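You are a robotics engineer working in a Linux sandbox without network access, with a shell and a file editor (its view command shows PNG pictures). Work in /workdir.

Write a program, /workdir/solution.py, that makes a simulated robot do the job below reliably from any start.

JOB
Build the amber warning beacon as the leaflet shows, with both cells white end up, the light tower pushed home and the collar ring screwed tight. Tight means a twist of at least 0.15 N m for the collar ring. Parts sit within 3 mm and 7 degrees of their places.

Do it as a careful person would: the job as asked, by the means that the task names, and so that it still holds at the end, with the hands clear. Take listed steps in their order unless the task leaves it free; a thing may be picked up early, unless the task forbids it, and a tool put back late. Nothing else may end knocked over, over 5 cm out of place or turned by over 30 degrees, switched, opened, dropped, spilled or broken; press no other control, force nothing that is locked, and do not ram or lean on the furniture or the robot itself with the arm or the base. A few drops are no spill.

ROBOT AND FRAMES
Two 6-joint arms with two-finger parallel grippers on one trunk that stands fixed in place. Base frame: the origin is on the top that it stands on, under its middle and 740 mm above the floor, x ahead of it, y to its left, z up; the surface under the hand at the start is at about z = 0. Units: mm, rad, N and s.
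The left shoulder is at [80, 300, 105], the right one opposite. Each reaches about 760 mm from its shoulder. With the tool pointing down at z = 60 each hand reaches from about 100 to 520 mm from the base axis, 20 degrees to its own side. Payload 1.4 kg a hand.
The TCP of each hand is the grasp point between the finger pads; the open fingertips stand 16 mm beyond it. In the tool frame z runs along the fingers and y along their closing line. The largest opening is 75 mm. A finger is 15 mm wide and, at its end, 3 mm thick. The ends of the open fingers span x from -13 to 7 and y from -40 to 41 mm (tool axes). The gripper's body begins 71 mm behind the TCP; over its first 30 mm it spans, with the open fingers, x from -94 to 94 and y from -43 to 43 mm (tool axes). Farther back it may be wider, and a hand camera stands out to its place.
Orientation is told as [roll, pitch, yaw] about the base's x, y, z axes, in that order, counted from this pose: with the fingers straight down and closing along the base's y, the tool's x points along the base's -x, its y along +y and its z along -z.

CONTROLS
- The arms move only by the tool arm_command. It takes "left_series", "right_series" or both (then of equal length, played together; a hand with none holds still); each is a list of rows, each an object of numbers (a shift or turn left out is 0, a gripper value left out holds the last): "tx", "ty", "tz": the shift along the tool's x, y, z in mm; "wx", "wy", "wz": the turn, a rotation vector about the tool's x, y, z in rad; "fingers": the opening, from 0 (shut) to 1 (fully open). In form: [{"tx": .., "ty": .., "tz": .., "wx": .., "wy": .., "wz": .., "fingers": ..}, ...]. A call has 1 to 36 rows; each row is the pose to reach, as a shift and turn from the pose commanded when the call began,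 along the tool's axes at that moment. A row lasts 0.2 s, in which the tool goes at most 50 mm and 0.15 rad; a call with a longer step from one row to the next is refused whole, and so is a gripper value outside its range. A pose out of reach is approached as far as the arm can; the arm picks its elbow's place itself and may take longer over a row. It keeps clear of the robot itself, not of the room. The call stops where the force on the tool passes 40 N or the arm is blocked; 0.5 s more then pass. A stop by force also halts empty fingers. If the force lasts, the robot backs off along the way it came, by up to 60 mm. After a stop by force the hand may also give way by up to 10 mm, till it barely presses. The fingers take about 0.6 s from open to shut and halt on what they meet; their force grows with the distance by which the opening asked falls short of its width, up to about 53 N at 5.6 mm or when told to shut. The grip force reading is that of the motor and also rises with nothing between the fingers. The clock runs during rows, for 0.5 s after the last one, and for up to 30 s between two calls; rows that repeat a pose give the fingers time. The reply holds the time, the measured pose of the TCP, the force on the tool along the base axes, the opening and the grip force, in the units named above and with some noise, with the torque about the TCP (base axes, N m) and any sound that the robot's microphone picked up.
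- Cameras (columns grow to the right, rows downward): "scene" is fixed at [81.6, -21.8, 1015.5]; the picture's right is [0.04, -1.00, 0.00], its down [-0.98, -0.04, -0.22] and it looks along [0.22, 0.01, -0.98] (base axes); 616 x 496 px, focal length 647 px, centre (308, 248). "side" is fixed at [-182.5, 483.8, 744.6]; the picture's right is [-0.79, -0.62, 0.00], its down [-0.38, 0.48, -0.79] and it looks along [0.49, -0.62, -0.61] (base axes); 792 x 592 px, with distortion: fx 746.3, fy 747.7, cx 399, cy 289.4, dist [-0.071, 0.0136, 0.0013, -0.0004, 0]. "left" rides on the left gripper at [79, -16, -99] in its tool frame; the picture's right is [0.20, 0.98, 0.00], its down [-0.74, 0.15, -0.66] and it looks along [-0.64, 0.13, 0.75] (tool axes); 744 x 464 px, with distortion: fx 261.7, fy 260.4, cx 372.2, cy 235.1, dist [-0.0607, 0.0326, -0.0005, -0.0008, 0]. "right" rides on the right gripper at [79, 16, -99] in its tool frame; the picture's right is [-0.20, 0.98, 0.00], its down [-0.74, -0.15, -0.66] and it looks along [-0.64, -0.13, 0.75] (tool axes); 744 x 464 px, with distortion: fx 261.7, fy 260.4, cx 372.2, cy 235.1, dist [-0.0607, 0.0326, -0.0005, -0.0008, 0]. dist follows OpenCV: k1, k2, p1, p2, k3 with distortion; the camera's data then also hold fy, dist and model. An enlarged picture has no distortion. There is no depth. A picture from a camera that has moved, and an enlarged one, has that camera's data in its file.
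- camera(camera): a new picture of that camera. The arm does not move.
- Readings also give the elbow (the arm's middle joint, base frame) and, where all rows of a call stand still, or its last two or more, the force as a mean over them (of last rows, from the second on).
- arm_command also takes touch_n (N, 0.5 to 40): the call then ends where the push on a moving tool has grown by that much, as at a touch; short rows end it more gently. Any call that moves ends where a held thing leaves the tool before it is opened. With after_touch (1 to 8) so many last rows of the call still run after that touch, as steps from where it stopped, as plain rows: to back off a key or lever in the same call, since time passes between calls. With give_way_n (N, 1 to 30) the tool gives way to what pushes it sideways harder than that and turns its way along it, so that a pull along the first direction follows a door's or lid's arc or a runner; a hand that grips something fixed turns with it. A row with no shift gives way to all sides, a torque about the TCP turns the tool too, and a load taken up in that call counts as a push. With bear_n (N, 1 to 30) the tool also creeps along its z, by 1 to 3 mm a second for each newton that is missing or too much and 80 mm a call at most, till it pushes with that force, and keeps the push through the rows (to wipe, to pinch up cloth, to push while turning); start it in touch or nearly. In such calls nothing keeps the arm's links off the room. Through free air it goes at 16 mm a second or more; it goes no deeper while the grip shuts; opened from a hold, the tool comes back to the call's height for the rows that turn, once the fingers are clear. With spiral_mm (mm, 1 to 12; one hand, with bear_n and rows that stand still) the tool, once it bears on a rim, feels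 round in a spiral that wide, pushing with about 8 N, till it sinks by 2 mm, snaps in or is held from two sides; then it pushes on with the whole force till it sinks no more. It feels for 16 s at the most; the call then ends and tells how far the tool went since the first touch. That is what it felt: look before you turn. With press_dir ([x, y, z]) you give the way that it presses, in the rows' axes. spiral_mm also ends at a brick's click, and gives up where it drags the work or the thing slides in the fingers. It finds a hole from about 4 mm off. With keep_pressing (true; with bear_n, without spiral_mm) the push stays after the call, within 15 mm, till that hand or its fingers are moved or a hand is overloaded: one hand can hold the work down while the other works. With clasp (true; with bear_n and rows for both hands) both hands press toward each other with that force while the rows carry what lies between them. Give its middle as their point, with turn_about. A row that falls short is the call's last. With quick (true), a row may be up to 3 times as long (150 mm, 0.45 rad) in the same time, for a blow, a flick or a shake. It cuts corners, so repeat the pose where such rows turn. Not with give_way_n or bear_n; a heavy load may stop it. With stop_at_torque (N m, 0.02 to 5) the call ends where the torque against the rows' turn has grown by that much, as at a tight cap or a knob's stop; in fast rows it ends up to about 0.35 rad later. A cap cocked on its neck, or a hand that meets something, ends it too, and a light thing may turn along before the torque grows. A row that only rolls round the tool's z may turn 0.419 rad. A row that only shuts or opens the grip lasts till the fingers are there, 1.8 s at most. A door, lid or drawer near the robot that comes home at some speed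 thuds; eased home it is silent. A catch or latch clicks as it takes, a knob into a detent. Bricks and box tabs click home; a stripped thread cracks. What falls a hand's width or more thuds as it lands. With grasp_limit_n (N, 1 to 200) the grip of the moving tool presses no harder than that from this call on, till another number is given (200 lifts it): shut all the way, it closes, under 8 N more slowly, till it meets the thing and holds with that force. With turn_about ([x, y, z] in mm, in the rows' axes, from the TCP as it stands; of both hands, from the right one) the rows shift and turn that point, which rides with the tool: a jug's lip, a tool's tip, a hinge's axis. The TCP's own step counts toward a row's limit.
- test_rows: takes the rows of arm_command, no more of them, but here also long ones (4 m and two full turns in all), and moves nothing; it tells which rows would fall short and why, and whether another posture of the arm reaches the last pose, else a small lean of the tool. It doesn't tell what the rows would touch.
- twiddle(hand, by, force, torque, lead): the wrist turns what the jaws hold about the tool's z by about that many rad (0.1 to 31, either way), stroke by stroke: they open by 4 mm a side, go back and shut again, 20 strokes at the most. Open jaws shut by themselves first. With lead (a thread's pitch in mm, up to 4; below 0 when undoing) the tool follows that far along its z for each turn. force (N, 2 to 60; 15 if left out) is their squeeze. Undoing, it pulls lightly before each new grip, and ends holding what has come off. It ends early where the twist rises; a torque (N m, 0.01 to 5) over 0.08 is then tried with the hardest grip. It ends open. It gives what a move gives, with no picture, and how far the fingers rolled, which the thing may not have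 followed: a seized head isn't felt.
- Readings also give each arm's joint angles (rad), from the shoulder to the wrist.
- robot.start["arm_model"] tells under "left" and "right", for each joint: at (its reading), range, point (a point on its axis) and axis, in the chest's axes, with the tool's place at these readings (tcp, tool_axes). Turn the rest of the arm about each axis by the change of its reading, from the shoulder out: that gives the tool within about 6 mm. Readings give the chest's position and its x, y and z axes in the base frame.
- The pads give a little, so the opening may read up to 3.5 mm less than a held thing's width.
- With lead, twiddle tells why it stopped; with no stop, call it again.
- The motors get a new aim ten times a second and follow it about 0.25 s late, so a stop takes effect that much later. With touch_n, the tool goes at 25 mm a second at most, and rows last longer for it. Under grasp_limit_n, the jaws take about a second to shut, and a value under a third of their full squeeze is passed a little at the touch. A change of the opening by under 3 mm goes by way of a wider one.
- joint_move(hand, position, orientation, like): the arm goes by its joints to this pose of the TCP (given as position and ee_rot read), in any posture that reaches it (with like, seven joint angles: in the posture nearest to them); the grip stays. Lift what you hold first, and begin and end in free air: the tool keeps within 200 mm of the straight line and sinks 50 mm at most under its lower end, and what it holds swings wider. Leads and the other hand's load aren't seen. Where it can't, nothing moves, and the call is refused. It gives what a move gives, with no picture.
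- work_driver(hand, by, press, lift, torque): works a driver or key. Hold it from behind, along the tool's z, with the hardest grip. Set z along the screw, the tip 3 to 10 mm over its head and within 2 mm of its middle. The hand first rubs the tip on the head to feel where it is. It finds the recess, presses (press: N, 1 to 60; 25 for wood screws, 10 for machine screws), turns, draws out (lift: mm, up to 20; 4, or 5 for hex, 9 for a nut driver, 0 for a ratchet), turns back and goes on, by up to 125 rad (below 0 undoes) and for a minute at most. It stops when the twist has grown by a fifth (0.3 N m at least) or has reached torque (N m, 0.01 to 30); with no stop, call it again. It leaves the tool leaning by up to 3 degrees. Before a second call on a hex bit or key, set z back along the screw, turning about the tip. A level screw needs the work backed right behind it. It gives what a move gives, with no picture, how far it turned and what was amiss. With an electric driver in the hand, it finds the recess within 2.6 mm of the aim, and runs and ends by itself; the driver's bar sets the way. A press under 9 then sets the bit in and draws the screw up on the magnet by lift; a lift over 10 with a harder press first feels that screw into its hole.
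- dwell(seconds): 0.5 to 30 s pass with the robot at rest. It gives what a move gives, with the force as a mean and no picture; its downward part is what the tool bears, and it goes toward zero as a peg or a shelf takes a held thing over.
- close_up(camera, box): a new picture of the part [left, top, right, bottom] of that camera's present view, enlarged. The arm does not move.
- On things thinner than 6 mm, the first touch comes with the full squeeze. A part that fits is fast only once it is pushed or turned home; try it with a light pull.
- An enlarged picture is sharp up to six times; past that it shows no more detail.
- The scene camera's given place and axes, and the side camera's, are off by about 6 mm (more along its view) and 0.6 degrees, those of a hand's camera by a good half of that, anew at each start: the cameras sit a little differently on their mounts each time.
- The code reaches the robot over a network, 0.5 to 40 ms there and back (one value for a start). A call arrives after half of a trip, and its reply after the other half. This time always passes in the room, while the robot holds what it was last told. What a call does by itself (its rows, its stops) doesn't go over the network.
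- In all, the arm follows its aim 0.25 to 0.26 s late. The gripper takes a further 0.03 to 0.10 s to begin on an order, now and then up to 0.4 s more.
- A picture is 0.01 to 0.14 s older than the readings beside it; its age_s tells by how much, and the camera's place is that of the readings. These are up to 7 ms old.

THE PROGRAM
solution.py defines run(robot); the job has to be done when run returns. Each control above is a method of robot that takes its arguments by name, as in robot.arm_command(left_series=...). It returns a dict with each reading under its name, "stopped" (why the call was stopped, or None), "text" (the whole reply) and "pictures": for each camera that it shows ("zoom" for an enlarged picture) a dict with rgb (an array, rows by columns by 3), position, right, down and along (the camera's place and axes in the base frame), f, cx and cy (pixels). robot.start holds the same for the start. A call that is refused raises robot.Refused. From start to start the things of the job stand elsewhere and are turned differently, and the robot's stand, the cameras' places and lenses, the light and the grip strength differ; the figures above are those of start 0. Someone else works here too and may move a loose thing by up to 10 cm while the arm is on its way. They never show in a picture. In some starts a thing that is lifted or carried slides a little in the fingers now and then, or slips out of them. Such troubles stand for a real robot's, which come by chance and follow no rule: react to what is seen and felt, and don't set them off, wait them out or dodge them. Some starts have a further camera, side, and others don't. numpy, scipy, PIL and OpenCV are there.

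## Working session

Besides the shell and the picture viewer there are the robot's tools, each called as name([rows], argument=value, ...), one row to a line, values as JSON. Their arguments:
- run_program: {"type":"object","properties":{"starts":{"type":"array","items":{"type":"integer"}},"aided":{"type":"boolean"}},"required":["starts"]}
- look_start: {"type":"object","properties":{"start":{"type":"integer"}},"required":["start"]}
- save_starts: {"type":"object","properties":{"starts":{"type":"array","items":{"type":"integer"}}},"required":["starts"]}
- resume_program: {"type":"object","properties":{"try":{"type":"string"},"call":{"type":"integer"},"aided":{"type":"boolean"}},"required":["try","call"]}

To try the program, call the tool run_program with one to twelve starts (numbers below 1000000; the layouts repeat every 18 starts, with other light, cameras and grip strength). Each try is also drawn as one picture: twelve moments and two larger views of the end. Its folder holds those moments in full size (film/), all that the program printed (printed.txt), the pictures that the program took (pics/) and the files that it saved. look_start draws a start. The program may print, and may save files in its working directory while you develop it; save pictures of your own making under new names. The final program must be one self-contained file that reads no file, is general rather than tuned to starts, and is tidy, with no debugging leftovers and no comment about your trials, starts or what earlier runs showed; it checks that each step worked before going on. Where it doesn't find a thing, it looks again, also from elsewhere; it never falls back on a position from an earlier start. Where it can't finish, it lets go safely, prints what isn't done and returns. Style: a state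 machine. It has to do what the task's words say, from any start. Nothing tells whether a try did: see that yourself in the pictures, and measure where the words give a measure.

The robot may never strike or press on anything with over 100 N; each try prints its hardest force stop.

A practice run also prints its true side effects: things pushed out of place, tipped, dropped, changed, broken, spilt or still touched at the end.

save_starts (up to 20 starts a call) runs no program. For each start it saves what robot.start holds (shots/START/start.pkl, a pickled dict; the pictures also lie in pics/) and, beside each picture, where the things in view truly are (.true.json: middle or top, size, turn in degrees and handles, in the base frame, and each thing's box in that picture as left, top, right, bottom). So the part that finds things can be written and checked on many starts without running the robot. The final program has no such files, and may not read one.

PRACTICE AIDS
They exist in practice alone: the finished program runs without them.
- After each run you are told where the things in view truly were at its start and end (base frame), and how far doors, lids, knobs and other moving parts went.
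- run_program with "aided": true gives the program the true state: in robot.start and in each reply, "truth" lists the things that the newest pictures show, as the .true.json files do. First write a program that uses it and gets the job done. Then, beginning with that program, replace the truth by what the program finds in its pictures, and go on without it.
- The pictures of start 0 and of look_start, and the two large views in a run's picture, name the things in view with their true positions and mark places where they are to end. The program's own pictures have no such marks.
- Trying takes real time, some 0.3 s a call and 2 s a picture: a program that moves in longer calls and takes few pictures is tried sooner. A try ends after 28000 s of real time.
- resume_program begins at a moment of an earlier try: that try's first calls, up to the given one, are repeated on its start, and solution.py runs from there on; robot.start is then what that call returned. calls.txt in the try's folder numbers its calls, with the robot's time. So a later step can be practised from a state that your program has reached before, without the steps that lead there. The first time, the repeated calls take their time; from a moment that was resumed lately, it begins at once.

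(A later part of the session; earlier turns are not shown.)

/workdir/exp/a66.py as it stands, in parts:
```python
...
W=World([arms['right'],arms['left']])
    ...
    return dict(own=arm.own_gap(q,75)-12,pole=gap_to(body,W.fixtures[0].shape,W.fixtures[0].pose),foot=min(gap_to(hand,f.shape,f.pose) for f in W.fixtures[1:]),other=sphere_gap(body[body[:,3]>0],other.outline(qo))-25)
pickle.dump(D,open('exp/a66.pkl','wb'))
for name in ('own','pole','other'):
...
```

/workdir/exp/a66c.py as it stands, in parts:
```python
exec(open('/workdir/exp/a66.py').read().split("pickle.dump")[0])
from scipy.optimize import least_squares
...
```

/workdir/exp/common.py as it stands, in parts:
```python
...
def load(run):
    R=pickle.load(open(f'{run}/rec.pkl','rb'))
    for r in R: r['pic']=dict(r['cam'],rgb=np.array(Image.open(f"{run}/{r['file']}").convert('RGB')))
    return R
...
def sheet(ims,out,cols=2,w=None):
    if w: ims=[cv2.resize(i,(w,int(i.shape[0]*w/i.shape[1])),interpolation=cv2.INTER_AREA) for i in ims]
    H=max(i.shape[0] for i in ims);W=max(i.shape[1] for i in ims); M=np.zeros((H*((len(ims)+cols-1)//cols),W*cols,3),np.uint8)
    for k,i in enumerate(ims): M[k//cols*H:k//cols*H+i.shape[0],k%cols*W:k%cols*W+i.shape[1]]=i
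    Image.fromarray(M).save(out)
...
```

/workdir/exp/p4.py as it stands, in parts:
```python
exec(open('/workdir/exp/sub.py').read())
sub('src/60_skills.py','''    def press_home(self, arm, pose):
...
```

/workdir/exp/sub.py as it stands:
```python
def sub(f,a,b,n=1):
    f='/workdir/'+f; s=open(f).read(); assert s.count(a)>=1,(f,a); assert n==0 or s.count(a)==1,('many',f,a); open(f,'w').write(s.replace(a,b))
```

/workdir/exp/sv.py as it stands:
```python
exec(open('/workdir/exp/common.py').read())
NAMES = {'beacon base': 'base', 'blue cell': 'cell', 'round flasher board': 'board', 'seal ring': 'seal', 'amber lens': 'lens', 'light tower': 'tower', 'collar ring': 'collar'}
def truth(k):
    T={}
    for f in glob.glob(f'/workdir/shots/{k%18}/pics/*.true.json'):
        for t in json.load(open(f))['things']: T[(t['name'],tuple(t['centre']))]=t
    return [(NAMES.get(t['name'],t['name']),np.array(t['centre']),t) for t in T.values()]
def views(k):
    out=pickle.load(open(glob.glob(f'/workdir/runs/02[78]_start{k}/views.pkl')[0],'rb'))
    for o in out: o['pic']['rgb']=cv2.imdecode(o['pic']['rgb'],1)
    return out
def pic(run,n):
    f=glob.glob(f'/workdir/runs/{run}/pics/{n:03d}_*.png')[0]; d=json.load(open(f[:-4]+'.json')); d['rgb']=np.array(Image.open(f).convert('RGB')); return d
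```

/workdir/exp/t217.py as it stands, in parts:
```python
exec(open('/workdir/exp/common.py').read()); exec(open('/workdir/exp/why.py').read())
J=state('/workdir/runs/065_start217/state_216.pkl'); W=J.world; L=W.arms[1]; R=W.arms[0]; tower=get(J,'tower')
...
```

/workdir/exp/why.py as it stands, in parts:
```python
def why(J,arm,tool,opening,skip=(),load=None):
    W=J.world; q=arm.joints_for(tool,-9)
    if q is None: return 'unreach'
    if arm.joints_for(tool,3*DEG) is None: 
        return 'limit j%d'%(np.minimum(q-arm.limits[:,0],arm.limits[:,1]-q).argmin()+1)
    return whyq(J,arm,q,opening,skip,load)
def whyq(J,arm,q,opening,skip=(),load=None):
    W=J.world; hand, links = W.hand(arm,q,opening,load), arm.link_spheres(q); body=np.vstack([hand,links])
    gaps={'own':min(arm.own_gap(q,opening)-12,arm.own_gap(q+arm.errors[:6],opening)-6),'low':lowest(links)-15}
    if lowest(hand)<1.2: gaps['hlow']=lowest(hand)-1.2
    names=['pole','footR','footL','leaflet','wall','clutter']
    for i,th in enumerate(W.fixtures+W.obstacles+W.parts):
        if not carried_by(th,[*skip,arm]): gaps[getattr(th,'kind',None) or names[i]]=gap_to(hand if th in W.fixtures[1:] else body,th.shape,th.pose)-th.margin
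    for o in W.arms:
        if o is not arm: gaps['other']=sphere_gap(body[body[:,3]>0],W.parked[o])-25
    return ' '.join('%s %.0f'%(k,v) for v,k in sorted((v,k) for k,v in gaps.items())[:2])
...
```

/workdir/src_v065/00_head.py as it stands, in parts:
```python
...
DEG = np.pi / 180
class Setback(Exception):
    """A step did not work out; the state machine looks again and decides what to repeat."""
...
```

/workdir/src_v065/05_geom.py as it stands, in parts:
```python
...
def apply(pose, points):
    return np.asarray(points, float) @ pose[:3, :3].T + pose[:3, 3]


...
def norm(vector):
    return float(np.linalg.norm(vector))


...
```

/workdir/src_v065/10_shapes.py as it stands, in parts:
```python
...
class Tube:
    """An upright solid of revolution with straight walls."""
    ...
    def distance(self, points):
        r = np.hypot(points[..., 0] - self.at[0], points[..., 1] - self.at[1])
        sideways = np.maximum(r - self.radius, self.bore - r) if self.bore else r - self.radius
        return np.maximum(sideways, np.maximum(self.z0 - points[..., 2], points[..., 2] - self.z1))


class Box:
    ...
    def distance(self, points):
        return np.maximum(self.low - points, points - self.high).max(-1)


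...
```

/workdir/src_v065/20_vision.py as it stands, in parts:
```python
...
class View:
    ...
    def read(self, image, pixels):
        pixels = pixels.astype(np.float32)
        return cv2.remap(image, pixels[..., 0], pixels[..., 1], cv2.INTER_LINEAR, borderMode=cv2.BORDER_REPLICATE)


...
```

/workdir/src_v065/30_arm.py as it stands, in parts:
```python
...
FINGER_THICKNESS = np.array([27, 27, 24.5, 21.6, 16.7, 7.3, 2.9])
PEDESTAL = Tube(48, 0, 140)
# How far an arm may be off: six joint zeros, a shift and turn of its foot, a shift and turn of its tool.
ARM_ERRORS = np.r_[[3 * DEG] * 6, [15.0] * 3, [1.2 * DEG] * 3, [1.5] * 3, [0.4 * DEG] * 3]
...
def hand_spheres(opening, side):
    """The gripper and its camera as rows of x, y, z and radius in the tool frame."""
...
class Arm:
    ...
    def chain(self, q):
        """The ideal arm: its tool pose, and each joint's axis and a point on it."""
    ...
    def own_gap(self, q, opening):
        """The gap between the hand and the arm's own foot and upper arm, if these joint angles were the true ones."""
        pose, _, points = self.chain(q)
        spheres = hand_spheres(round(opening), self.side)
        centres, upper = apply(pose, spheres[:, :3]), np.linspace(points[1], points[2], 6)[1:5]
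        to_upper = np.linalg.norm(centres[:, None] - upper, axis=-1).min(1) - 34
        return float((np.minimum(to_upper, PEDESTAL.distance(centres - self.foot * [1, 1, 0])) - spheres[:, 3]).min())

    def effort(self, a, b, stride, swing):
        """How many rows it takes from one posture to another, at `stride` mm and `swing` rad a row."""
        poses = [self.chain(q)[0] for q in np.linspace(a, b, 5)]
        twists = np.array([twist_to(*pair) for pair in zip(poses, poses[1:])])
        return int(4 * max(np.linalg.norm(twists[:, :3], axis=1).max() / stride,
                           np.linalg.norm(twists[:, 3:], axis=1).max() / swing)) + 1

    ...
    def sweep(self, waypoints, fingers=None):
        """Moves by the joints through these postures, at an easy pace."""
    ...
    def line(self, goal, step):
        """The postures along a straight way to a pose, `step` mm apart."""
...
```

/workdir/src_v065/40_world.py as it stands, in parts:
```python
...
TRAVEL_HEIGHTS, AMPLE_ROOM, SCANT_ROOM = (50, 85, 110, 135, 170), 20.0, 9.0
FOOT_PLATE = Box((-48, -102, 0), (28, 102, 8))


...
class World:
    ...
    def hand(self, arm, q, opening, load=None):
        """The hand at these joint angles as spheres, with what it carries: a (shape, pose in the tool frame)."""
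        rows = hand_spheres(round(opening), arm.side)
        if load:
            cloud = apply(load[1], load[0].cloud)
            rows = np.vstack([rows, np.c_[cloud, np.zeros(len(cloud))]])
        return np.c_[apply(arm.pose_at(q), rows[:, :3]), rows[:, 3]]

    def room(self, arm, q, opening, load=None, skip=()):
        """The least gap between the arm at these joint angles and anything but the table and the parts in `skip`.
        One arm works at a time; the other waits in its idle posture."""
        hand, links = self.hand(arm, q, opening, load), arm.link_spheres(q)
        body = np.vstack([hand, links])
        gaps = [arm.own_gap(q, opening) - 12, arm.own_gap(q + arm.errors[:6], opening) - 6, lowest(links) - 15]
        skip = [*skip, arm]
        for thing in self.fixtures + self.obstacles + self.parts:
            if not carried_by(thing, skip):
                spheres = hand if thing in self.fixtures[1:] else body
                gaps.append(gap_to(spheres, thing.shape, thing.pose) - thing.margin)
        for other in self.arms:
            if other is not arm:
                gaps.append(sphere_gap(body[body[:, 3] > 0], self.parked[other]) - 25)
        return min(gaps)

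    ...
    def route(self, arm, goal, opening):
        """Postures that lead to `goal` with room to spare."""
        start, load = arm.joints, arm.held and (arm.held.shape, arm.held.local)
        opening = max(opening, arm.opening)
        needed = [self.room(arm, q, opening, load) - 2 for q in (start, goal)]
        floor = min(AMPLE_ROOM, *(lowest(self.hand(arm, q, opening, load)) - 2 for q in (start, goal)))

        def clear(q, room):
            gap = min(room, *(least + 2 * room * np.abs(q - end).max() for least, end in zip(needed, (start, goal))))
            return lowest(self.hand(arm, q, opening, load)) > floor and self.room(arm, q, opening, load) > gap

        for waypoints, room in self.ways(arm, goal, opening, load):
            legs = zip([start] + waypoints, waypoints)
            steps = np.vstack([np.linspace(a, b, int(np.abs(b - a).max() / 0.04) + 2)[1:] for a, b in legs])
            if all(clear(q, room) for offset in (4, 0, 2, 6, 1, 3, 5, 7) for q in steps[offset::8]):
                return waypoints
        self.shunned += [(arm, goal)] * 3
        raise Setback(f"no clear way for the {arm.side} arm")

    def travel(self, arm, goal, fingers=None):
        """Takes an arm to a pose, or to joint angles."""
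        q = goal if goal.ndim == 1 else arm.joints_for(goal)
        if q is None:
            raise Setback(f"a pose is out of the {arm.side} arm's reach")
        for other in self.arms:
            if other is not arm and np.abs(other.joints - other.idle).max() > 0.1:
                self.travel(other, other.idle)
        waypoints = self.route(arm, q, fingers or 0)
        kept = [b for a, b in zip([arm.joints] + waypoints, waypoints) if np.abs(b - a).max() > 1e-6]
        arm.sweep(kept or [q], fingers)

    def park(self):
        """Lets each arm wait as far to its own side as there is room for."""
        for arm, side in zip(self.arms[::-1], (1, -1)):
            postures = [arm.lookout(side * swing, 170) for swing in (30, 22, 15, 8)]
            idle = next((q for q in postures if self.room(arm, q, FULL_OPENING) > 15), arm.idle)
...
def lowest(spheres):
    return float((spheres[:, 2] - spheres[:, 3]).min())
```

View /workdir/pics/m1.png

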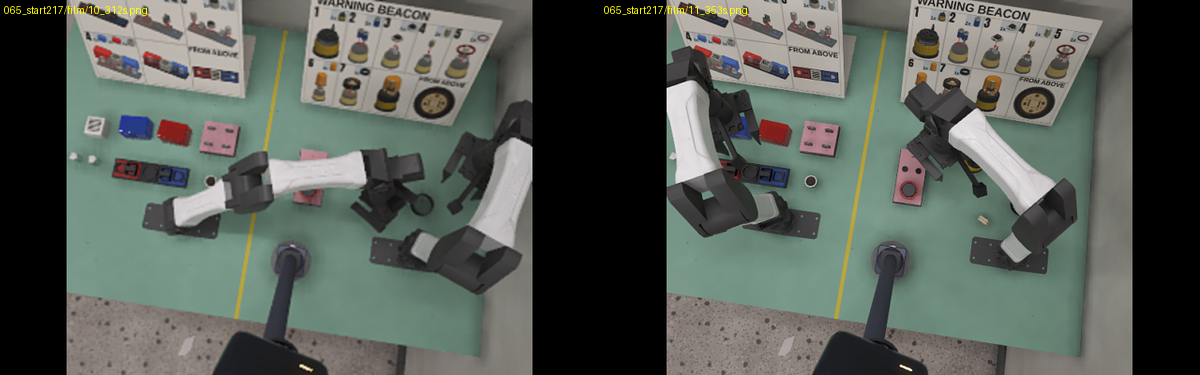

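```bash
cd /workdir && cat > exp/a66d.py <<'EOF'
exec(open('/workdir/exp/a66.py').read().split("pickle.dump")[0])
ims=[]
for row,name in enumerate(('other','own')):
    P=[]
    for side,n,qs,qo,k in D:
        if n!=name: continue
        arm=arms[side]; other=arms['left' if side=='right' else 'right']; f=arm.foot if n=='own' else other.foot
        q=qs[k-1] if k is not None else qs[-1]
        h=W.hand(arm,q,75); p=h[:,:3]-f*[1,1,0]; p[:,1]*=1 if side=='left' else -1
        P.append(np.c_[p,h[:,3]])
    P=np.vstack(P)
    for lo,hi in ((0,30),(30,75),(75,125),(125,175)):
        m=(P[:,2]>lo)&(P[:,2]<hi)&(np.abs(P[:,:2]).max(1)<190); Q=P[m]
        im=np.full((300,300,3),255,np.uint8)
        for x,y,z,r in Q: cv2.circle(im,(int(100+x),int(150-y)),max(int(np.sqrt(max(r*r-0,0))),1),(90,90,200),-1)
        for v in range(0,300,50): cv2.line(im,(v,0),(v,300),(0,0,0),1); cv2.line(im,(0,v),(300,v),(0,0,0),1)
        cv2.circle(im,(100,150),48,(255,0,0),1); cv2.rectangle(im,(52,48),(128,252),(0,160,0),1)
        cv2.putText(im,f'{name} {lo}-{hi}',(2,14),0,.5,(200,0,0),1); ims.append(im)
sheet(ims,'pics/m1.png',4)
EOF
python exp/a66d.py | tail -1 | cut -c1-100
```

```text
Counter({('own', "the arm would meet the robot's", False): 228, ('pole', "the arm would meet the rob
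```

View /workdir/pics/m1.png

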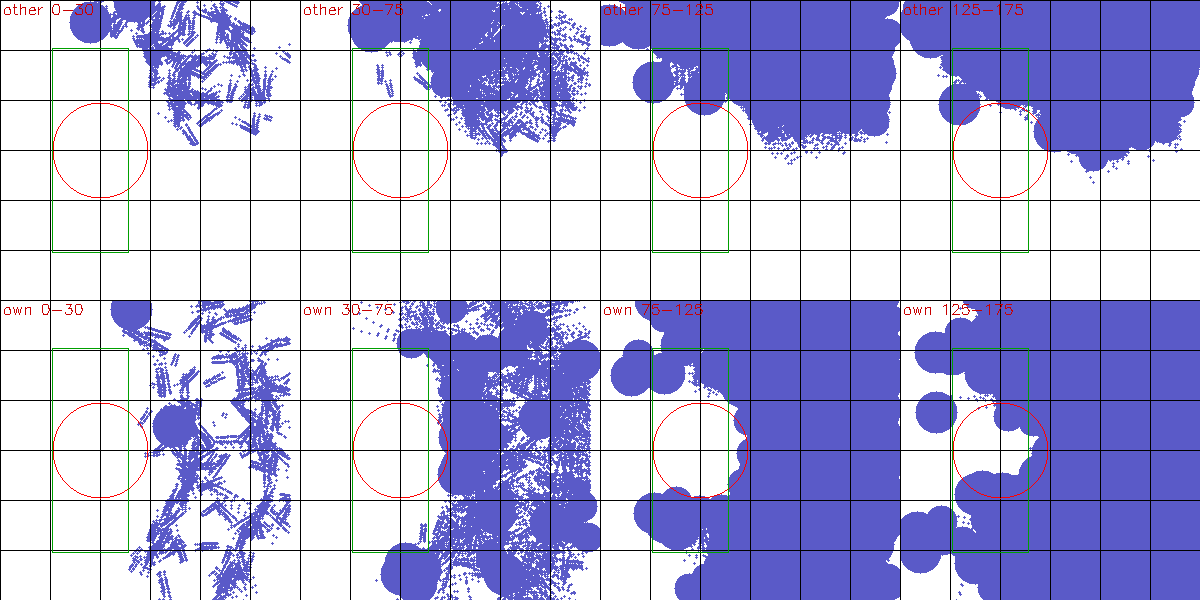

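```bash
cd /workdir && cat > exp/a66e.py <<'EOF'
exec(open('/workdir/exp/common.py').read())
from scipy.optimize import least_squares
S=pickle.load(open('exp/a66c.pkl','rb'))
def boxd(p,lo,hi):
    d=np.maximum(lo-p,p-hi); return np.linalg.norm(np.maximum(d,0),axis=-1)+np.minimum(d.max(-1),0)
def model(x,s):
    h=s[2]; b=(boxd(h[:,:3],np.array([-48,-x[1],-50]),np.array([x[0],x[1],x[2]]))-h[:,3]).min()-x[3]
    t=(Tube(x[4],0,x[5]).distance(h[:,:3])-h[:,3]).min()
    return np.array([b,t,s[3]-x[6]])
for z in (45,67,90):
    r=least_squares(lambda x:[model(x,s).min() for s in S],[36,100,z,8,55,140,10],loss='soft_l1',f_scale=3,diff_step=.01,bounds=([20,80,10,0,30,100,-20],[50,120,130,25,70,200,30]))
    print(r.x,len(S),np.percentile(r.fun,[0,3,10,25,50,75,90,97,100]).round(1),collections.Counter(int(model(r.x,s).argmin()) for s in S))
for s,f in zip(S,r.fun):
    if f>10: print(s[0],s[1],model(r.x,s).round(),(s[4]/DEG).round())
print(open('src/10_shapes.py').read().split('class Box')[1][:600])
EOF
python exp/a66e.py | tail -40| cut -c1-220
```

```text
[ 38.57 103.81  57.51   0.01  57.74 135.36  -1.6 ] 281 [-23.4 -15.8  -8.4  -3.2   0.1   3.5   7.    9.   93.6] Counter({1: 190, 0: 72, 2: 19})
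[ 20.    86.11  47.72  20.23  57.79 135.32  -1.61] 281 [-23.5 -15.7  -8.   -3.    0.1   3.3   6.6   8.1  95.9] Counter({1: 189, 0: 73, 2: 19})
[ 35.04 102.93  66.49   0.    57.79 135.17  -1.61] 281 [-23.5 -16.4  -8.4  -3.3  -0.1   3.4   7.    9.4  93.3] Counter({1: 186, 0: 76, 2: 19})
right own [77. 13. 26.] [ 19. -38. 135.  81.  19. -93.]
right other [ 10.  26. 241.] [ 84.  29.  92.  28.  -6. -10.]
left own [70. 10. 27.] [ 79. -37. 136.  81.  19. -92.]
left other [ 93. 127. 207.] [-82.   6. 134.   0. -18. -20.]
left other [ 10.  21. 253.] [-81.  34.  84.  34.  20.  33.]
:
    def __init__(self, low, high):
        self.low, self.high = np.array(low, float), np.array(high, float)

    def distance(self, points):
        return np.maximum(self.low - points, points - self.high).max(-1)


class Relief:
    """What stands on the marked cells of the table's grid: up to `height`, leaning away from the free cells."""

    def __init__(self, marked, height, lean=0.0):
        self.gaps = CELL * (ndimage.distance_transform_edt(~marked) - ndimage.distance_transform_edt(marked))
        self.height, self.lean = height, lean

    def distance(self, points):
        gaps, 
```

```bash
cd /workdir && cat >> exp/a66e.py <<'EOF'
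def model(x,s):
    h=s[2]; b=(Box((-48,-x[1],-50),(x[0],x[1],x[2])).distance(h[:,:3])-h[:,3]).min()
    return np.array([b,(Tube(57.8,0,135).distance(h[:,:3])-h[:,3]).min(),s[3]+1.6])
for z in (45,60,75):
    r=least_squares(lambda x:[model(x,s).min() for s in S],[36,100,z],loss='soft_l1',f_scale=2,diff_step=.01)
    b=[model(r.x,s)[0] for s in S if model(r.x,s).argmin()==0]; print(r.x,len(b),np.percentile(b,[0,10,25,50,75,90,100]).round(1))
for s in S:
    m=model([36,102,58],s)
    if m.argmin()==0 and abs(m[0])>6:
        h=s[2]; i=(Box((-48,-102,-50),(36,102,58)).distance(h[:,:3])-h[:,3]).argmin(); print(s[0],s[1],m.round(),h[i].round(),hand_spheres(75,s[0])[i].round())
EOF
python exp/a66e.py | sed -n '/def distance.*/,$p' | tail -36| cut -c1-220
```

```text
    def distance(self, points):
        return np.maximum(self.low - points, points - self.high).max(-1)


class Relief:
    """What stands on the marked cells of the table's grid: up to `height`, leaning away from the free cells."""

    def __init__(self, marked, height, lean=0.0):
        self.gaps = CELL * (ndimage.distance_transform_edt(~marked) - ndimage.distance_transform_edt(marked))
        self.height, self.lean = height, lean

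    def distance(self, points):
        gaps, 
[ 38.72 103.12  56.49] 74 [-11.3  -4.7  -2.6   0.1   3.3   6.3  74.3]
[ 37.52 103.56  58.2 ] 73 [-13.   -4.2  -2.6  -0.1   3.4   5.9  73.9]
[ 35.18 101.44  66.48] 77 [-19.8  -4.   -2.1  -0.4   3.9   7.2  76. ]
right own [ 6. 20. 60.] [   7. -108.   58.    0.] [  7. -59. -45.   0.]
right own [ 7. 14. 57.] [43. 66. 58.  0.] [  7. -59. -45.   0.]
right other [ 11.  15. 252.] [  -2. -113.   64.    0.] [-21.  38.  -3.   0.]
right other [  7.  25. 232.] [  -9. -109.   63.    0.] [-10.  41.  10.   0.]
right other [ -7.  26. 269.] [  38. -116.   45.   21.] [  87.   17. -108.   21.]
right other [ 12.  26. 241.] [   3. -113.   70.    0.] [-40.  38. -26.   0.]
right other [  9.  53. 252.] [  11. -111.   26.    0.] [-5. 40. 16.  0.]
right other [  7.  25. 257.] [  14. -109.   42.    0.] [-28.  38. -10.   0.]
left own [-8. 25. 74.] [   3. -112.   71.   21.] [  87.  -17. -108.   21.]
left other [ 75. 127. 207.] [ 51. 177. 125.   0.] [-94. -64. -62.   0.]
left other [ 11.  54. 254.] [ -7. 113.  34.   0.] [ -5. -38.  16.   0.]
left other [ 11.  21. 253.] [  4. 113.  60.   0.] [-28. -38. -10.   0.]
left other [-13.  25. 258.] [36. 97. 66. 21.] [  87.  -17. -108.   21.]
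left other [  9.  13. 249.] [45. 70. 63.  0.] [-21. -44.  -3.   0.]
```

```bash
cd /workdir && cat > exp/p1.py <<'EOF'
exec(open('exp/sub.py').read())
sub('src/30_arm.py','PEDESTAL = Tube(48, 0, 140)\n','PEDESTAL, FOOT_PLATE, FOOT_ZONE = Tube(48, 0, 140), Box((-48, -102, 0), (28, 102, 8)), Box((-48, -103, 0), (36, 103, 60))\n')
sub('src/40_world.py','FOOT_PLATE = Box((-48, -102, 0), (28, 102, 8))\n','')
sub('src/30_arm.py','''    def effort(self, a, b''','''    def foot_gap(self, q, opening):
        """The gap between the hand and the zones over both foot plates, which the robot bars as it reads them."""
        spheres = hand_spheres(round(opening), self.side)
        x, y, z = apply(self.chain(q)[0], spheres[:, :3]).T
        return float((FOOT_ZONE.distance(np.c_[x - self.foot[0], abs(y) - abs(self.foot[1]), z]) - spheres[:, 3]).min())

    def effort(self, a, b''')
sub('src/40_world.py','''        gaps = [arm.own_gap(q, opening) - 12, arm.own_gap(q + arm.errors[:6], opening) - 6, lowest(links) - 15]
''','''        gaps = [arm.own_gap(q, opening) - 12, arm.own_gap(q + arm.errors[:6], opening) - 6, arm.foot_gap(q, opening),
                lowest(links) - 15]
''')
sub('src/40_world.py','''        self.shunned += [(arm, goal)] * 3
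        raise Setback(f"no clear way for the {arm.side} arm")
''','''        raise Setback(f"no clear way for the {arm.side} arm")
''')
sub('src/40_world.py','''        waypoints = self.route(arm, q, fingers or 0)
        kept = [b for a, b in zip([arm.joints] + waypoints, waypoints) if np.abs(b - a).max() > 1e-6]
        arm.sweep(kept or [q], fingers)
''','''        try:
            waypoints = self.route(arm, q, fingers or 0)
            kept = [b for a, b in zip([arm.joints] + waypoints, waypoints) if np.abs(b - a).max() > 1e-6]
            arm.sweep(kept or [q], fingers)
        except Setback:
            self.shunned += [(arm, q)] * 3
            raise
''')
sub('src/40_world.py','"""Takes an arm to a pose, or to joint angles."""','"""Takes an arm to a pose, or to joint angles. A goal that it does not get to is shunned for a while."""')
sub('exp/why.py',"'low':lowest(links)-15}","'low':lowest(links)-15,'zone':arm.foot_gap(q,opening)}")
EOF
python exp/p1.py; sed -n 30,200p exp/dry.py; (timeout 550 python exp/dry.py "[1]" "[0,1,2,3]" 2>&1 | cut -c1-400)
```

```text
pick0=Hands.pick
def pick(self,arm,part,grasp): ST['w']=grasp.width; pick0(self,arm,part,grasp)
Hands.pick=pick
Hands.close=Hands.pinch=close
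Hands.press_home=lambda *a: True
def turn(self,yaws,press):
    tips=self.arm.pose[2,3]-FINGERTIP
    path=[self.arm.joints_for(self.planner.astride(y,tips,self.axis)) for y in yaws]
    if any(q is None for q in path): self.leave(); raise Setback('turn unreachable')
    self.arm.play(path); return 0.15+(0.4 if self.turned>6*np.pi else 0)
Screwing.turn=turn
def height(self):
    self.collar.local=self.collar.seat=frame(UP*max(41.5-self.turned/np.pi*1.08,35)); return self.collar.local[2,3]
Screwing.height=height
def one(k,seed,nudge):
    rng=np.random.default_rng(seed*100+k); J=Job(Bot(k)); W=J.world; ev=[]; ST['rows']=0
    if seed: W.arms[0].errors=ERR[rng.integers(len(ERR))].copy()
    V=views(k)
    def locate():
        keep=J.hands.link.reply
        for o in V:
            if o['tag'] in('scene','side'):
                J.hands.link.reply={**keep,**o['reply']}; v=View(o['pic']); J.survey.chart.enter(v); J.survey.views.append(v)
        J.hands.link.reply=keep; set_pose(W.arms[0],W.arms[0].chain(W.arms[0].lookout(50,260))[0])
        free=list(W.parts)
        for kind,c,t in truth(k):
            p=next((p for p in free if p.kind==kind),None)
            if p is None or (kind=='holder' and norm(c[:2]-next(c2 for k2,c2,_ in truth(k) if k2=='seal')[:2])>60): continue
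            free.remove(p); yaw=t['yaw']*DEG
            if kind=='holder':
                s=next(c2 for k2,c2,_ in truth(k) if k2=='seal'); p.rest(upright(s*[1,1,0],np.arctan2(*(c-s)[1::-1])),ROUGH); continue
            p.rest(posed(p.shape,POSTURES[kind][1 if kind=='cell' and t['tilt']>45 else 0],c*[1,1,0],yaw),ROUGH)
        if W.holder.lost:
            s=W.part('seal').middle; pts=np.array([(x,y,0.) for x in range(30,110,8) for y in range(-30,31,10)])
            best=max(np.arange(0,360,3)*DEG,key=lambda a:(~J.survey.chart.bare&J.survey.chart.seen)[cells_at(apply(upright(s,a),pts))].sum())
            W.holder.rest(upright(s,best),ROUGH)
        J.survey.fence()
        if nudge:
            p=W.parts[[0,1,2,3,4,6,7][rng.integers(7)]]; S=J.planner.spots(p,p.middle); S=S[np.linalg.norm(S-p.middle,axis=1)<100]
            if len(S): s=S[rng.integers(len(S))]; p.rest(J.planner.moved(p,s,rng.uniform(-3,3)),ROUGH); ev.append('nudge:'+p.kind)
    J.survey.locate=locate; J.survey.find_holder=lambda s: None
    co=J.carry_out
    def carry_out(plan,part):
        r=co(plan,part)
        if r and (plan.spot is not None or part.kind=='tower' or plan.arm.side=='left' or isinstance(plan.grasp.family,tuple) and part.kind=='cell'):
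            f=plan.grasp.family; ev.append('%s%s%s%s'%('L:'*(plan.arm.side=='left'),part.kind,f if part.kind in('tower','cell') else '','' if plan.spot is None else '>%d,%d'%tuple(plan.spot[:2,3])))
        return r
    J.carry_out=carry_out
    import io,contextlib
    buf=io.StringIO(); t0=time.process_time()
    try:
        with contextlib.redirect_stdout(buf): J.run()
    except Exception: buf.write(traceback.format_exc()[-700:])
    out=collections.Counter(buf.getvalue().strip().split('\n'))
    print(k,seed,'cpu %d'%(time.process_time()-t0),'base %d,%d,%d'%(*J.base.pose[:2,3],yaw_of(J.base.pose)/DEG),' '.join(ev).replace(', ',','),'|',*['%s x%d;'%x for x in out.items() if x[0]!='The beacon is built.'],flush=True)
    return J
if __name__=='__main__':
    for seed in eval(sys.argv[2]):
        for k in eval(sys.argv[1]): one(k,seed,len(sys.argv)>3)
1 0 cpu 74 base 265,-225,-9 base>265,-225 L:tower(0,-35)>295,-120 tower(0,-30) |
1 1 cpu 56 base 280,-240,-14 base>280,-240 L:tower(0,-35)>295,-120 tower(0,-30) |
1 2 cpu 54 base 280,-240,-14 base>280,-240 L:tower(0,-35)>295,-120 tower(0,-30) |
1 3 cpu 50 base 265,-225,-9 base>265,-225 L:tower(0,-30)>295,-120 tower(0,-30) |
```

```bash
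cd /workdir; (nohup python exp/dry.py "[0]+list(range(2,18))" "[2]" > exp/dry_a.txt 2>&1 &) ; awk -F'[][ ]' '$2>=150 && $2<=250' runs/065_start216/log.txt | grep -v "   arm " | cut -c1-200 | head -130
```

```text
[150 255s] look cell q 0.03 n 4 moved [ 5.23 36.87  0.03] [-0. -0.  0.] sd [12.3 12.2  1.5] -> [242.2 -18.7   0. ] yaw -6.9 tilt 0.0
[150 255s] look cell q 0.07 n 5 moved [-1.45 29.36 -0.01] [   0.    -0.  -141.2] sd [12.3 12.2  1.5] -> [237.1 -13.    7.5] yaw -148.2 tilt 90.0
[150 255s] look cell q 0.00 n 0 moved [-8.89 25.16  0.  ] [-0. -0. -0.] sd [12.3 12.2  1.5] -> [228.  -30.4  26.6] yaw 146.7 tilt 180.0
[150 255s] look cell q 0.11 n 6 moved [3.44 6.04 0.99] [-4.1 -3.2 12.4] sd [6. 6. 7.] -> [240.5  -7.    8.5] yaw -135.7 tilt 95.1
[152 260s] look cell q 0.06 n 7 moved [-0.9  40.03  0.06] [-0. -0.  0.] sd [12.6 12.5  1.6] -> [236.  -15.6   0.1] yaw -148.2 tilt 0.0
[152 260s] look cell q 0.08 n 7 moved [ 4.39 38.46  0.06] [  0.    0.  -38.2] sd [12.6 12.5  1.6] -> [248.3 -28.4   7.6] yaw 173.6 tilt 90.0
[152 260s] look cell q 0.05 n 4 moved [ 28.92 -14.03  -0.06] [-0.  0.  0.] sd [12.6 12.5  1.6] -> [265.9 -69.6  26.5] yaw 125.6 tilt 180.0
[152 260s] look cell q 0.14 n 13 moved [-0.14 19.62 -0.06] [-23.6  29.   -1.2] sd [6. 6. 7.] -> [235.9   4.1   0. ] yaw -149.4 tilt 37.4
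[152 260s] look cell q 0.36 n 9 moved [ 4.51 10.21  0.4 ] [-12.7   0.5   0.1] sd [4. 4. 4.] -> [237.1  12.2   4.9] yaw -152.7 tilt 46.5
[154 267s] look cell q 0.06 n 7 moved [18.2  22.35  0.08] [ 0.  0. -0.] sd [13.4 13.4  1.9] -> [255.1 -33.2   0.1] yaw -148.2 tilt 0.0
[154 267s] look cell q 0.11 n 6 moved [ 31.71 -15.87  -0.02] [  0.   -0.  -85.3] sd [13.4 13.4  1.9] -> [275.7 -82.8   7.5] yaw 126.6 tilt 90.0
[154 267s] look cell q 0.05 n 4 moved [20.87 26.19  0.08] [ 0. -0. -0.] sd [13.4 13.4  1.9] -> [257.8 -29.4  26.7] yaw -55.4 tilt 180.0
[154 267s] look cell q 0.12 n 8 moved [-0.31 -0.27 -0.43] [ 0.2 -0.3  1.7] sd [6. 6. 7.] -> [275.4 -83.    7.1] yaw 128.3 tilt 89.6
[154 267s] !! SETBACK measure the cell is not where it was expected | inspect:1989 < g:2669 < measure:2404 < g:2721
[154 267s] == RECOVER cell
[154 267s] STATE 154 search
[154 267s] == SEARCH cell
[161 267s] scan scene cpu 10 found [('cell', 75, 64, 0.51)] lost []
[165 283s] == MEASURE cell
[165 283s] INSPECT cell
[167 290s] look cell q 0.09 n 11 moved [-17.15   6.27  -0.51] [ 0. -0. -0.] sd [12.7 12.7  1.7] -> [57.8 69.8 -0.5] yaw -132.2 tilt 0.0
[167 290s] look cell q 0.75 n 84 moved [-2.83  0.29  0.89] [-0.1 -0.2  1.9] sd [12.7 12.7  1.7] -> [81.9 54.9  8.4] yaw -130.4 tilt 90.2
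[167 290s] look cell q 0.12 n 10 moved [-4.05 -2.71 -0.37] [ 0.  -0.1  0. ] sd [12.7 12.7  1.7] -> [70.9 60.8 26.2] yaw -43.4 tilt 179.9
[167 290s] STATE 167 fetch
[167 290s] == FETCH cell
[167 290s] DIRECT cell
[167 290s] direct => (np.float64(8.2), ('left', [1, 35], 'skew 0', 7, False)) cpu 1.5
[167 290s] STAGED cell
[167 290s] staged => ('right', [0, 0], 'skew 13', 0.0, '[130.   15.    7.7] yaw 49.6 tilt 90.0') cpu 2.2
[167 290s] PICK right cell 
[169 297s] look cell q 0.80 n 94 moved [-1.72  0.66  0.32] [-0.4 -0.5  0.2] sd [1.7 1.6 1.6] -> [80.8 55.7  7.8] yaw -130.1 tilt 90.6
[172 299s] look cell q 0.80 n 94 moved [-0.64  0.07 -0.35] [-0.4 -0.4  0. ] sd [1.5 1.5 1.6] -> [81.  55.5  7.2] yaw -130.2 tilt 90.6
[179 304s] look cell q 0.81 n 95 moved [ 1.26 -0.41 -0.26] [-0.2 -0.2 -0.3] sd [1.5 1.5 1.5] -> [82.6 55.1  7.3] yaw -130.5 tilt 90.4
[183 308s] look cell q 0.81 n 50 moved [ 0.33 -0.41 -0.76] [ 0.1  0.1 -0.7] sd [2.2 1.3 2.5] -> [85.3 58.1 30.9] yaw -117.6 tilt 90.0
[183 308s] PUT_DOWN right 
[186 320s] look cell q 0.74 n 46 moved [-0.15  0.36 -1.65] [-1.3 -1.5  0.1] sd [1.9 1.7 2.5] -> [132.7  15.4  31.9] yaw 49.4 tilt 88.1
[191 325s] == MEASURE cell
[191 325s] INSPECT cell
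[193 328s] look cell q 0.12 n 14 moved [-2.    4.15 -0.17] [0.2 0.  0. ] sd [12.5 12.5  1.5] -> [138.1  10.5  -0.2] yaw 49.6 tilt 0.2
[193 328s] look cell q 0.66 n 72 moved [-1.35  0.31  0.68] [ 0.1  0.1 -0.4] sd [12.5 12.5  1.5] -> [128.6  15.3   8.2] yaw 49.2 tilt 90.1
[193 328s] look cell q 0.15 n 13 moved [-8.08 -4.41 -0.06] [ 0.1  0.1 -0. ] sd [12.5 12.5  1.5] -> [132.1   2.   26.5] yaw 67.7 tilt 179.8
[193 328s] STATE 193 fetch
[193 328s] == FETCH cell
[193 328s] DIRECT cell
[193 328s] direct => (np.float64(5.32), ('right', [1, 30], 'skew 0', 10, False)) cpu 1.6
[193 328s] PICK right cell 
[195 336s] look cell q 0.67 n 64 moved [0.67 1.22 0.76] [ 0.   0.1 -0.1] sd [1.9 1.9 1.6] -> [129.5  16.8   8.3] yaw 49.0 tilt 90.1
[199 338s] look cell q 0.67 n 64 moved [-0.27  0.23  0.32] [0.1 0.1 0. ] sd [1.5 1.6 1.6] -> [128.8  16.2   7.8] yaw 49.2 tilt 90.1
[203 341s] look cell q 0.55 n 52 moved [-1.44  0.63  0.71] [-0.  -0.   0.2] sd [1.5 1.5 1.5] -> [127.6  16.6   8.2] yaw 49.4 tilt 90.0
[203 341s] look cell q 0.84 n 75 moved [0.05 0.16 1.08] [ 5.2  4.3 -1.1] sd [4. 4. 4.] -> [127.6  16.8   9.3] yaw 49.4 tilt 96.7
[207 346s] look cell q 0.89 n 54 moved [-0.3  -0.58  0.15] [-0.2 -0.4  1. ] sd [1.9 1.7 2.5] -> [125.4  15.   33.1] yaw 49.8 tilt 96.1
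[207 346s] STATE 207 fit
[207 346s] == FIT cell
[207 346s] INSERT right cell 10
[208 354s] ALIGN right cell 26 1.5
[209 354s] look base q 0.72 n 206 moved [0.37 1.85 0.78] [-0.6  0.2  0.7] sd [1.8 1.8 1.7] -> [ 325.3 -179.     0.8] yaw -5.2 tilt 0.7
[209 354s] look cell q 0.70 n 39 moved [-0.24 -0.83 -0.34] [ 0.1 -0.8 -0.1] sd [1.6 2.  2.5] -> [ 333.  -181.    64.6] yaw 144.0 tilt 0.6
[209 354s]   off cell away -1.49 side 0.69 h 25.74 [ 0.9  0.5 -0.7]
[211 356s] look base q 0.70 n 205 moved [ 0.16  0.9  -0.19] [-0.4  0.2  0.6] sd [1.6 1.6 1.5] -> [ 325.  -179.6   -0.1] yaw -5.3 tilt 0.6
[211 356s] look cell q 0.68 n 39 moved [ 0.39 -0.27  0.2 ] [ 0.3 -1.3 -0. ] sd [1.6 2.  2.5] -> [ 333.8 -181.3   63.7] yaw 144.3 tilt 0.7
[211 356s]   off cell away -1.31 side 0.00 h 25.17 [ 0.3  0.3 -0.3]
[212 358s] ENTER right cell 18 14.799999999999997
[212 358s] ALIGN right cell 18 0.45 
[213 358s] look base q 0.59 n 151 moved [ 0.24 -0.42 -0.27] [-0.3  0.1  0.3] sd [1.5 1.5 1.5] -> [ 325.1 -180.9   -0.2] yaw -5.5 tilt 0.5
[213 358s] look cell q 0.68 n 39 moved [0.39 0.01 0.14] [-0.3 -1.  -0. ] sd [1.6 2.  2.5] -> [ 335.4 -182.    58.7] yaw 144.4 tilt 1.0
[213 358s]   off cell away 0.02 side -0.90 h 20.27 [ 0.  -0.  -0.1]
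[215 360s] look base q 0.53 n 137 moved [-0.25  0.39 -0.14] [-0.4  0.2  0.3] sd [1.5 1.5 1.5] -> [ 324.6 -180.1   -0.1] yaw -5.5 tilt 0.5
[215 360s] look cell q 0.69 n 38 moved [ 0.32 -0.24  0.15] [-0.1 -1.1  0. ] sd [1.6 2.  2.5] -> [ 335.7 -181.4   55.8] yaw 144.6 tilt 1.3
[215 360s]   off cell away 0.59 side -1.40 h 17.32 [-0.2 -0.2  0.1]
[217 361s] look base q 0.56 n 145 moved [-0.35  0.4  -0.19] [-0.3  0.2  0.2] sd [1.5 1.5 1.4] -> [ 324.5 -180.    -0.1] yaw -5.5 tilt 0.5
[217 361s] look cell q 0.71 n 40 moved [ 0.32 -0.18  0.09] [-0.3 -1.   0. ] sd [1.6 2.  2.5] -> [ 335.4 -181.3   56.2] yaw 144.6 tilt 1.4
[217 361s]   off cell away 0.48 side -1.24 h 17.73 [-0.2 -0.2  0.1]
[219 362s] look base q 0.49 n 127 moved [-0.14  0.18  0.07] [-0.3  0.2  0.3] sd [1.5 1.5 1.4] -> [ 324.7 -180.2    0.1] yaw -5.4 tilt 0.5
[219 362s] look cell q 0.56 n 30 moved [-2.72 -2.78 -0.59] [ 1.8 -1.5 -0. ] sd [1.6 2.  2.5] -> [ 330.4 -183.7   54.2] yaw 144.3 tilt 1.7
[219 362s] look cell q 0.59 n 30 moved [1.83 1.54 0.45] [-0.7 -0.6 -0. ] sd [4. 4. 4.] -> [ 332.2 -182.1   54.7] yaw 144.3 tilt 1.8
[219 362s]   off cell away -0.73 side 0.60 h 16.13 [-0.1  0.3 -0.3]
[221 364s] look base q 0.50 n 132 moved [ 0.29 -0.75  0.04] [-0.2  0.2  0.5] sd [1.4 1.4 1.4] -> [ 325.1 -181.1    0.1] yaw -5.2 tilt 0.4
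[221 364s] look cell q 0.38 n 26 moved [-2.51 -3.3  -0.47] [ 2.3 -2.3 -0. ] sd [1.6 2.  2.5] -> [ 330.3 -183.7   55.5] yaw 144.8 tilt 2.6
[221 364s] look cell q 0.35 n 20 moved [1.1  0.99 0.63] [ 2.4 -3.5 -0. ] sd [4. 4. 4.] -> [ 331.4 -182.7   56.1] yaw 144.8 tilt 6.8
[222 364s] look base q 0.58 n 155 moved [ 0.45 -0.7   0.26] [0.  0.3 1.4] sd [5.2 5.2 1.7] -> [ 325.3 -181.1    0.3] yaw -4.2 tilt 0.4
[222 364s] look cell q 0.36 n 13 moved [-1.71  5.9   0.42] [-1.5  1.   0. ] sd [5.2 5.4 2.7] -> [ 331.  -174.4   56.3] yaw 144.8 tilt 2.4
[222 364s] look cell q 0.57 n 17 moved [0.78 2.04 1.3 ] [ 1.9 11.  -0.2] sd [4. 4. 4.] -> [ 331.8 -172.4   57.6] yaw 144.8 tilt 12.6
[222 364s]   off cell away 0.03 side 3.08 h 16.80 [-2.  -0.4 -0.8]
[224 367s] look base q 0.55 n 138 moved [-0.2   0.46 -0.38] [-0.3  0.2  0.1] sd [1.4 1.4 1.4] -> [ 324.6 -180.    -0.3] yaw -5.5 tilt 0.5
[224 367s] look cell q 0.60 n 34 moved [ 0.21 -1.39  0.42] [ 2.1 -1.1 -0. ] sd [1.5 2.1 2.5] -> [ 334.  -182.3   56.1] yaw 145.9 tilt 2.1
[224 367s] look cell q 0.60 n 35 moved [0.32 0.21 0.07] [-0.3 -0.6 -0. ] sd [4. 4. 4.] -> [ 334.3 -182.    56.2] yaw 145.9 tilt 2.1
[224 367s]   off cell away -0.70 side -0.77 h 17.95 [2.1 0.6 1.2]
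[226 369s] look base q 0.56 n 146 moved [-0.33  0.48  0.05] [-0.2  0.1  0.1] sd [1.4 1.4 1.4] -> [ 324.5 -180.     0.1] yaw -5.5 tilt 0.4
[226 369s] look cell q 0.67 n 38 moved [0.48 0.05 0.12] [ 0.1 -1.1 -0. ] sd [1.6 2.  2.5] -> [ 335.3 -180.8   58.3] yaw 144.7 tilt 1.1
[226 369s]   off cell away 0.58 side -0.95 h 19.64 [ 0.4 -0.2  0.2]
[228 370s] look base q 0.58 n 150 moved [-0.24  0.47  0.23] [-0.1 -0.1  0.3] sd [1.4 1.4 1.4] -> [ 324.6 -180.     0.3] yaw -5.3 tilt 0.2
[228 370s] look cell q 0.65 n 35 moved [-0.02 -0.37  0.07] [ 0.3 -1.2  0. ] sd [1.6 2.  2.5] -> [ 334.6 -180.4   57.8] yaw 144.6 tilt 1.2
[228 370s] look cell q 0.72 n 39 moved [1.02 0.7  0.15] [-1.3 -0.3 -0. ] sd [4. 4. 4.] -> [ 335.6 -179.7   58. ] yaw 144.5 tilt 2.1
[228 370s]   off cell away 1.01 side -0.15 h 19.03 [-0.2 -0.1 -0.1]
[230 372s] look base q 0.53 n 135 moved [ 0.42 -1.14 -0.06] [-0.2  0.1  0.1] sd [1.4 1.4 1.4] -> [ 325.2 -181.5   -0. ] yaw -5.4 tilt 0.4
[230 372s] look cell q 0.42 n 29 moved [-2.46 -2.75 -0.49] [ 2.5 -2.2  0. ] sd [1.6 2.  2.5] -> [ 331.4 -183.6   55.8] yaw 144.4 tilt 3.0
[230 372s] look cell q 0.54 n 30 moved [1.28 1.2  0.34] [ 0.1 -1.2 -0. ] sd [4. 4. 4.] -> [ 332.6 -182.4   56.2] yaw 144.4 tilt 4.0
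[231 372s] look base q 0.59 n 157 moved [ 1.13 -0.6   0.56] [0.1 0.1 1.7] sd [5.2 5.2 1.7] -> [ 325.9 -181.     0.6] yaw -3.9 tilt 0.2
[231 372s] look cell q 0.33 n 16 moved [ 0.07 -0.11 -0.07] [ 0.3 -0.4  0. ] sd [5.2 5.4 2.7] -> [ 333.9 -180.9   56.3] yaw 144.4 tilt 0.3
[231 372s] look cell q 0.35 n 17 moved [ 0.03 -0.13  0.01] [-0.3 -0.4 -0. ] sd [4. 4. 4.] -> [ 333.9 -181.    56.3] yaw 144.4 tilt 0.8
[231 372s] !! SETBACK fit the cell is not where it was expected | must_see:1967 < target:2111 < target:2727 < align:2117
[231 372s] == RECOVER cell
[232 376s] STATE 232 fit
[232 376s] == FIT cell
[232 376s] INSERT right cell 10
[233 377s] ALIGN right cell 26 1.5
[234 377s] look base q 0.66 n 184 moved [0.14 0.39 0.4 ] [-0.1 -0.2  0.1] sd [1.4 1.4 1.4] -> [ 325.  -180.1    0.5] yaw -5.4 tilt 0.3
[234 377s] look cell q 0.69 n 35 moved [-0.12 -0.46 -0.09] [ 0.  -1.1 -0. ] sd [2.  1.6 2.5] -> [ 333.4 -182.5   65.4] yaw 129.7 tilt 1.0
[234 377s]   off cell away -1.11 side -0.81 h 26.43 [0.  0.3 0.1]
[235 379s] ENTER right cell 18 14.799999999999997
[235 379s] ALIGN right cell 18 0.45 
[236 379s] look base q 0.61 n 157 moved [-0.33  0.35  0.16] [-0.1  0.   0.4] sd [1.4 1.4 1.4] -> [ 324.5 -180.1    0.2] yaw -5.1 tilt 0.3
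[236 379s] look cell q 0.51 n 24 moved [-3.94 -2.93 -0.91] [ 0.3 -0.1 -0. ] sd [2.  1.6 2.5] -> [ 330.1 -184.1   57.7] yaw 129.9 tilt 0.3
[236 379s] look cell q 0.49 n 23 moved [1.14 0.62 0.43] [ 1.  -2.6  0. ] sd [4. 4. 4.] -> [ 331.2 -183.5   58.2] yaw 129.9 tilt 3.1
[236 379s]   off cell away -0.02 side -0.59 h 19.71 [ 0.3 -0.4  0. ]
[238 381s] look base q 0.58 n 145 moved [0.17 0.04 0.17] [-0.3  0.1  0.3] sd [1.4 1.4 1.4] -> [ 325.  -180.3    0.2] yaw -5.2 tilt 0.5
[238 381s] look cell q 0.43 n 25 moved [-5.41  0.46 -0.15] [ 2.  -2.9  0. ] sd [2.  1.6 2.5] -> [ 327.8 -180.1   55.5] yaw 129.4 tilt 3.2
[238 381s] look cell q 0.49 n 27 moved [0.82 0.24 0.11] [-0.3 -2.3 -0.1] sd [4. 4. 4.] -> [ 328.7 -179.9   55.6] yaw 129.4 tilt 5.3
[239 381s] look base q 0.66 n 165 moved [ 0.36 -0.85  0.17] [-0.6  0.2  0.6] sd [5.2 5.2 1.7] -> [ 325.2 -181.2    0.2] yaw -4.9 tilt 0.8
[239 381s] look cell q 0.47 n 17 moved [-0.24 -0.53  0.15] [ 0.  -0.8  0. ] sd [5.4 5.3 2.7] -> [ 333.  -181.1   55.7] yaw 129.4 tilt 0.8
[239 381s] look cell q 0.50 n 17 moved [-0.2  -0.43 -0.06] [-0.9 -0.7 -0. ] sd [4. 4. 4.] -> [ 332.8 -181.6   55.7] yaw 129.4 tilt 2.0
[239 381s]   off cell away -0.59 side 1.51 h 17.09 [-0.  -0.1 -0.7]
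[241 384s] look base q 0.57 n 146 moved [0.06 0.55 0.14] [-0.  -0.   0.4] sd [1.4 1.4 1.4] -> [ 324.9 -179.8    0.2] yaw -5.1 tilt 0.2
[241 384s] look cell q 0.41 n 23 moved [-4.79  1.76 -0.42] [ 1.3 -2.4  0. ] sd [2.  1.6 2.5] -> [ 330.2 -177.9   55.9] yaw 130.1 tilt 2.2
[241 384s] look cell q 0.42 n 25 moved [-0.45 -0.52  0.01] [-0.  -1.6 -0. ] sd [4. 4. 4.] -> [ 329.8 -178.4   55.9] yaw 130.1 tilt 3.8
[242 384s] look base q 0.63 n 157 moved [0.52 0.33 0.16] [-0.2  0.1  0.9] sd [5.2 5.2 1.7] -> [ 325.3 -180.     0.2] yaw -4.6 tilt 0.4
[242 384s] look cell q 0.52 n 17 moved [ 0.06 -0.44  0.01] [ 0.2 -0.7  0. ] sd [5.4 5.3 2.7] -> [ 335.1 -180.2   56.3] yaw 130.1 tilt 0.5
[242 384s] look cell q 0.52 n 17 moved [-0.12 -0.34 -0.03] [-0.7 -0.7 -0. ] sd [4. 4. 4.] -> [ 335.  -180.5   56.3] yaw 130.1 tilt 1.5
[242 384s]   off cell away 0.76 side 0.47 h 17.62 [-0.1  0.1 -0.3]
[244 387s] look base q 0.57 n 146 moved [ 0.13 -0.72 -0.04] [-0.2  0.1  0.2] sd [1.4 1.4 1.4] -> [ 324.9 -181.1    0. ] yaw -5.2 tilt 0.4
```

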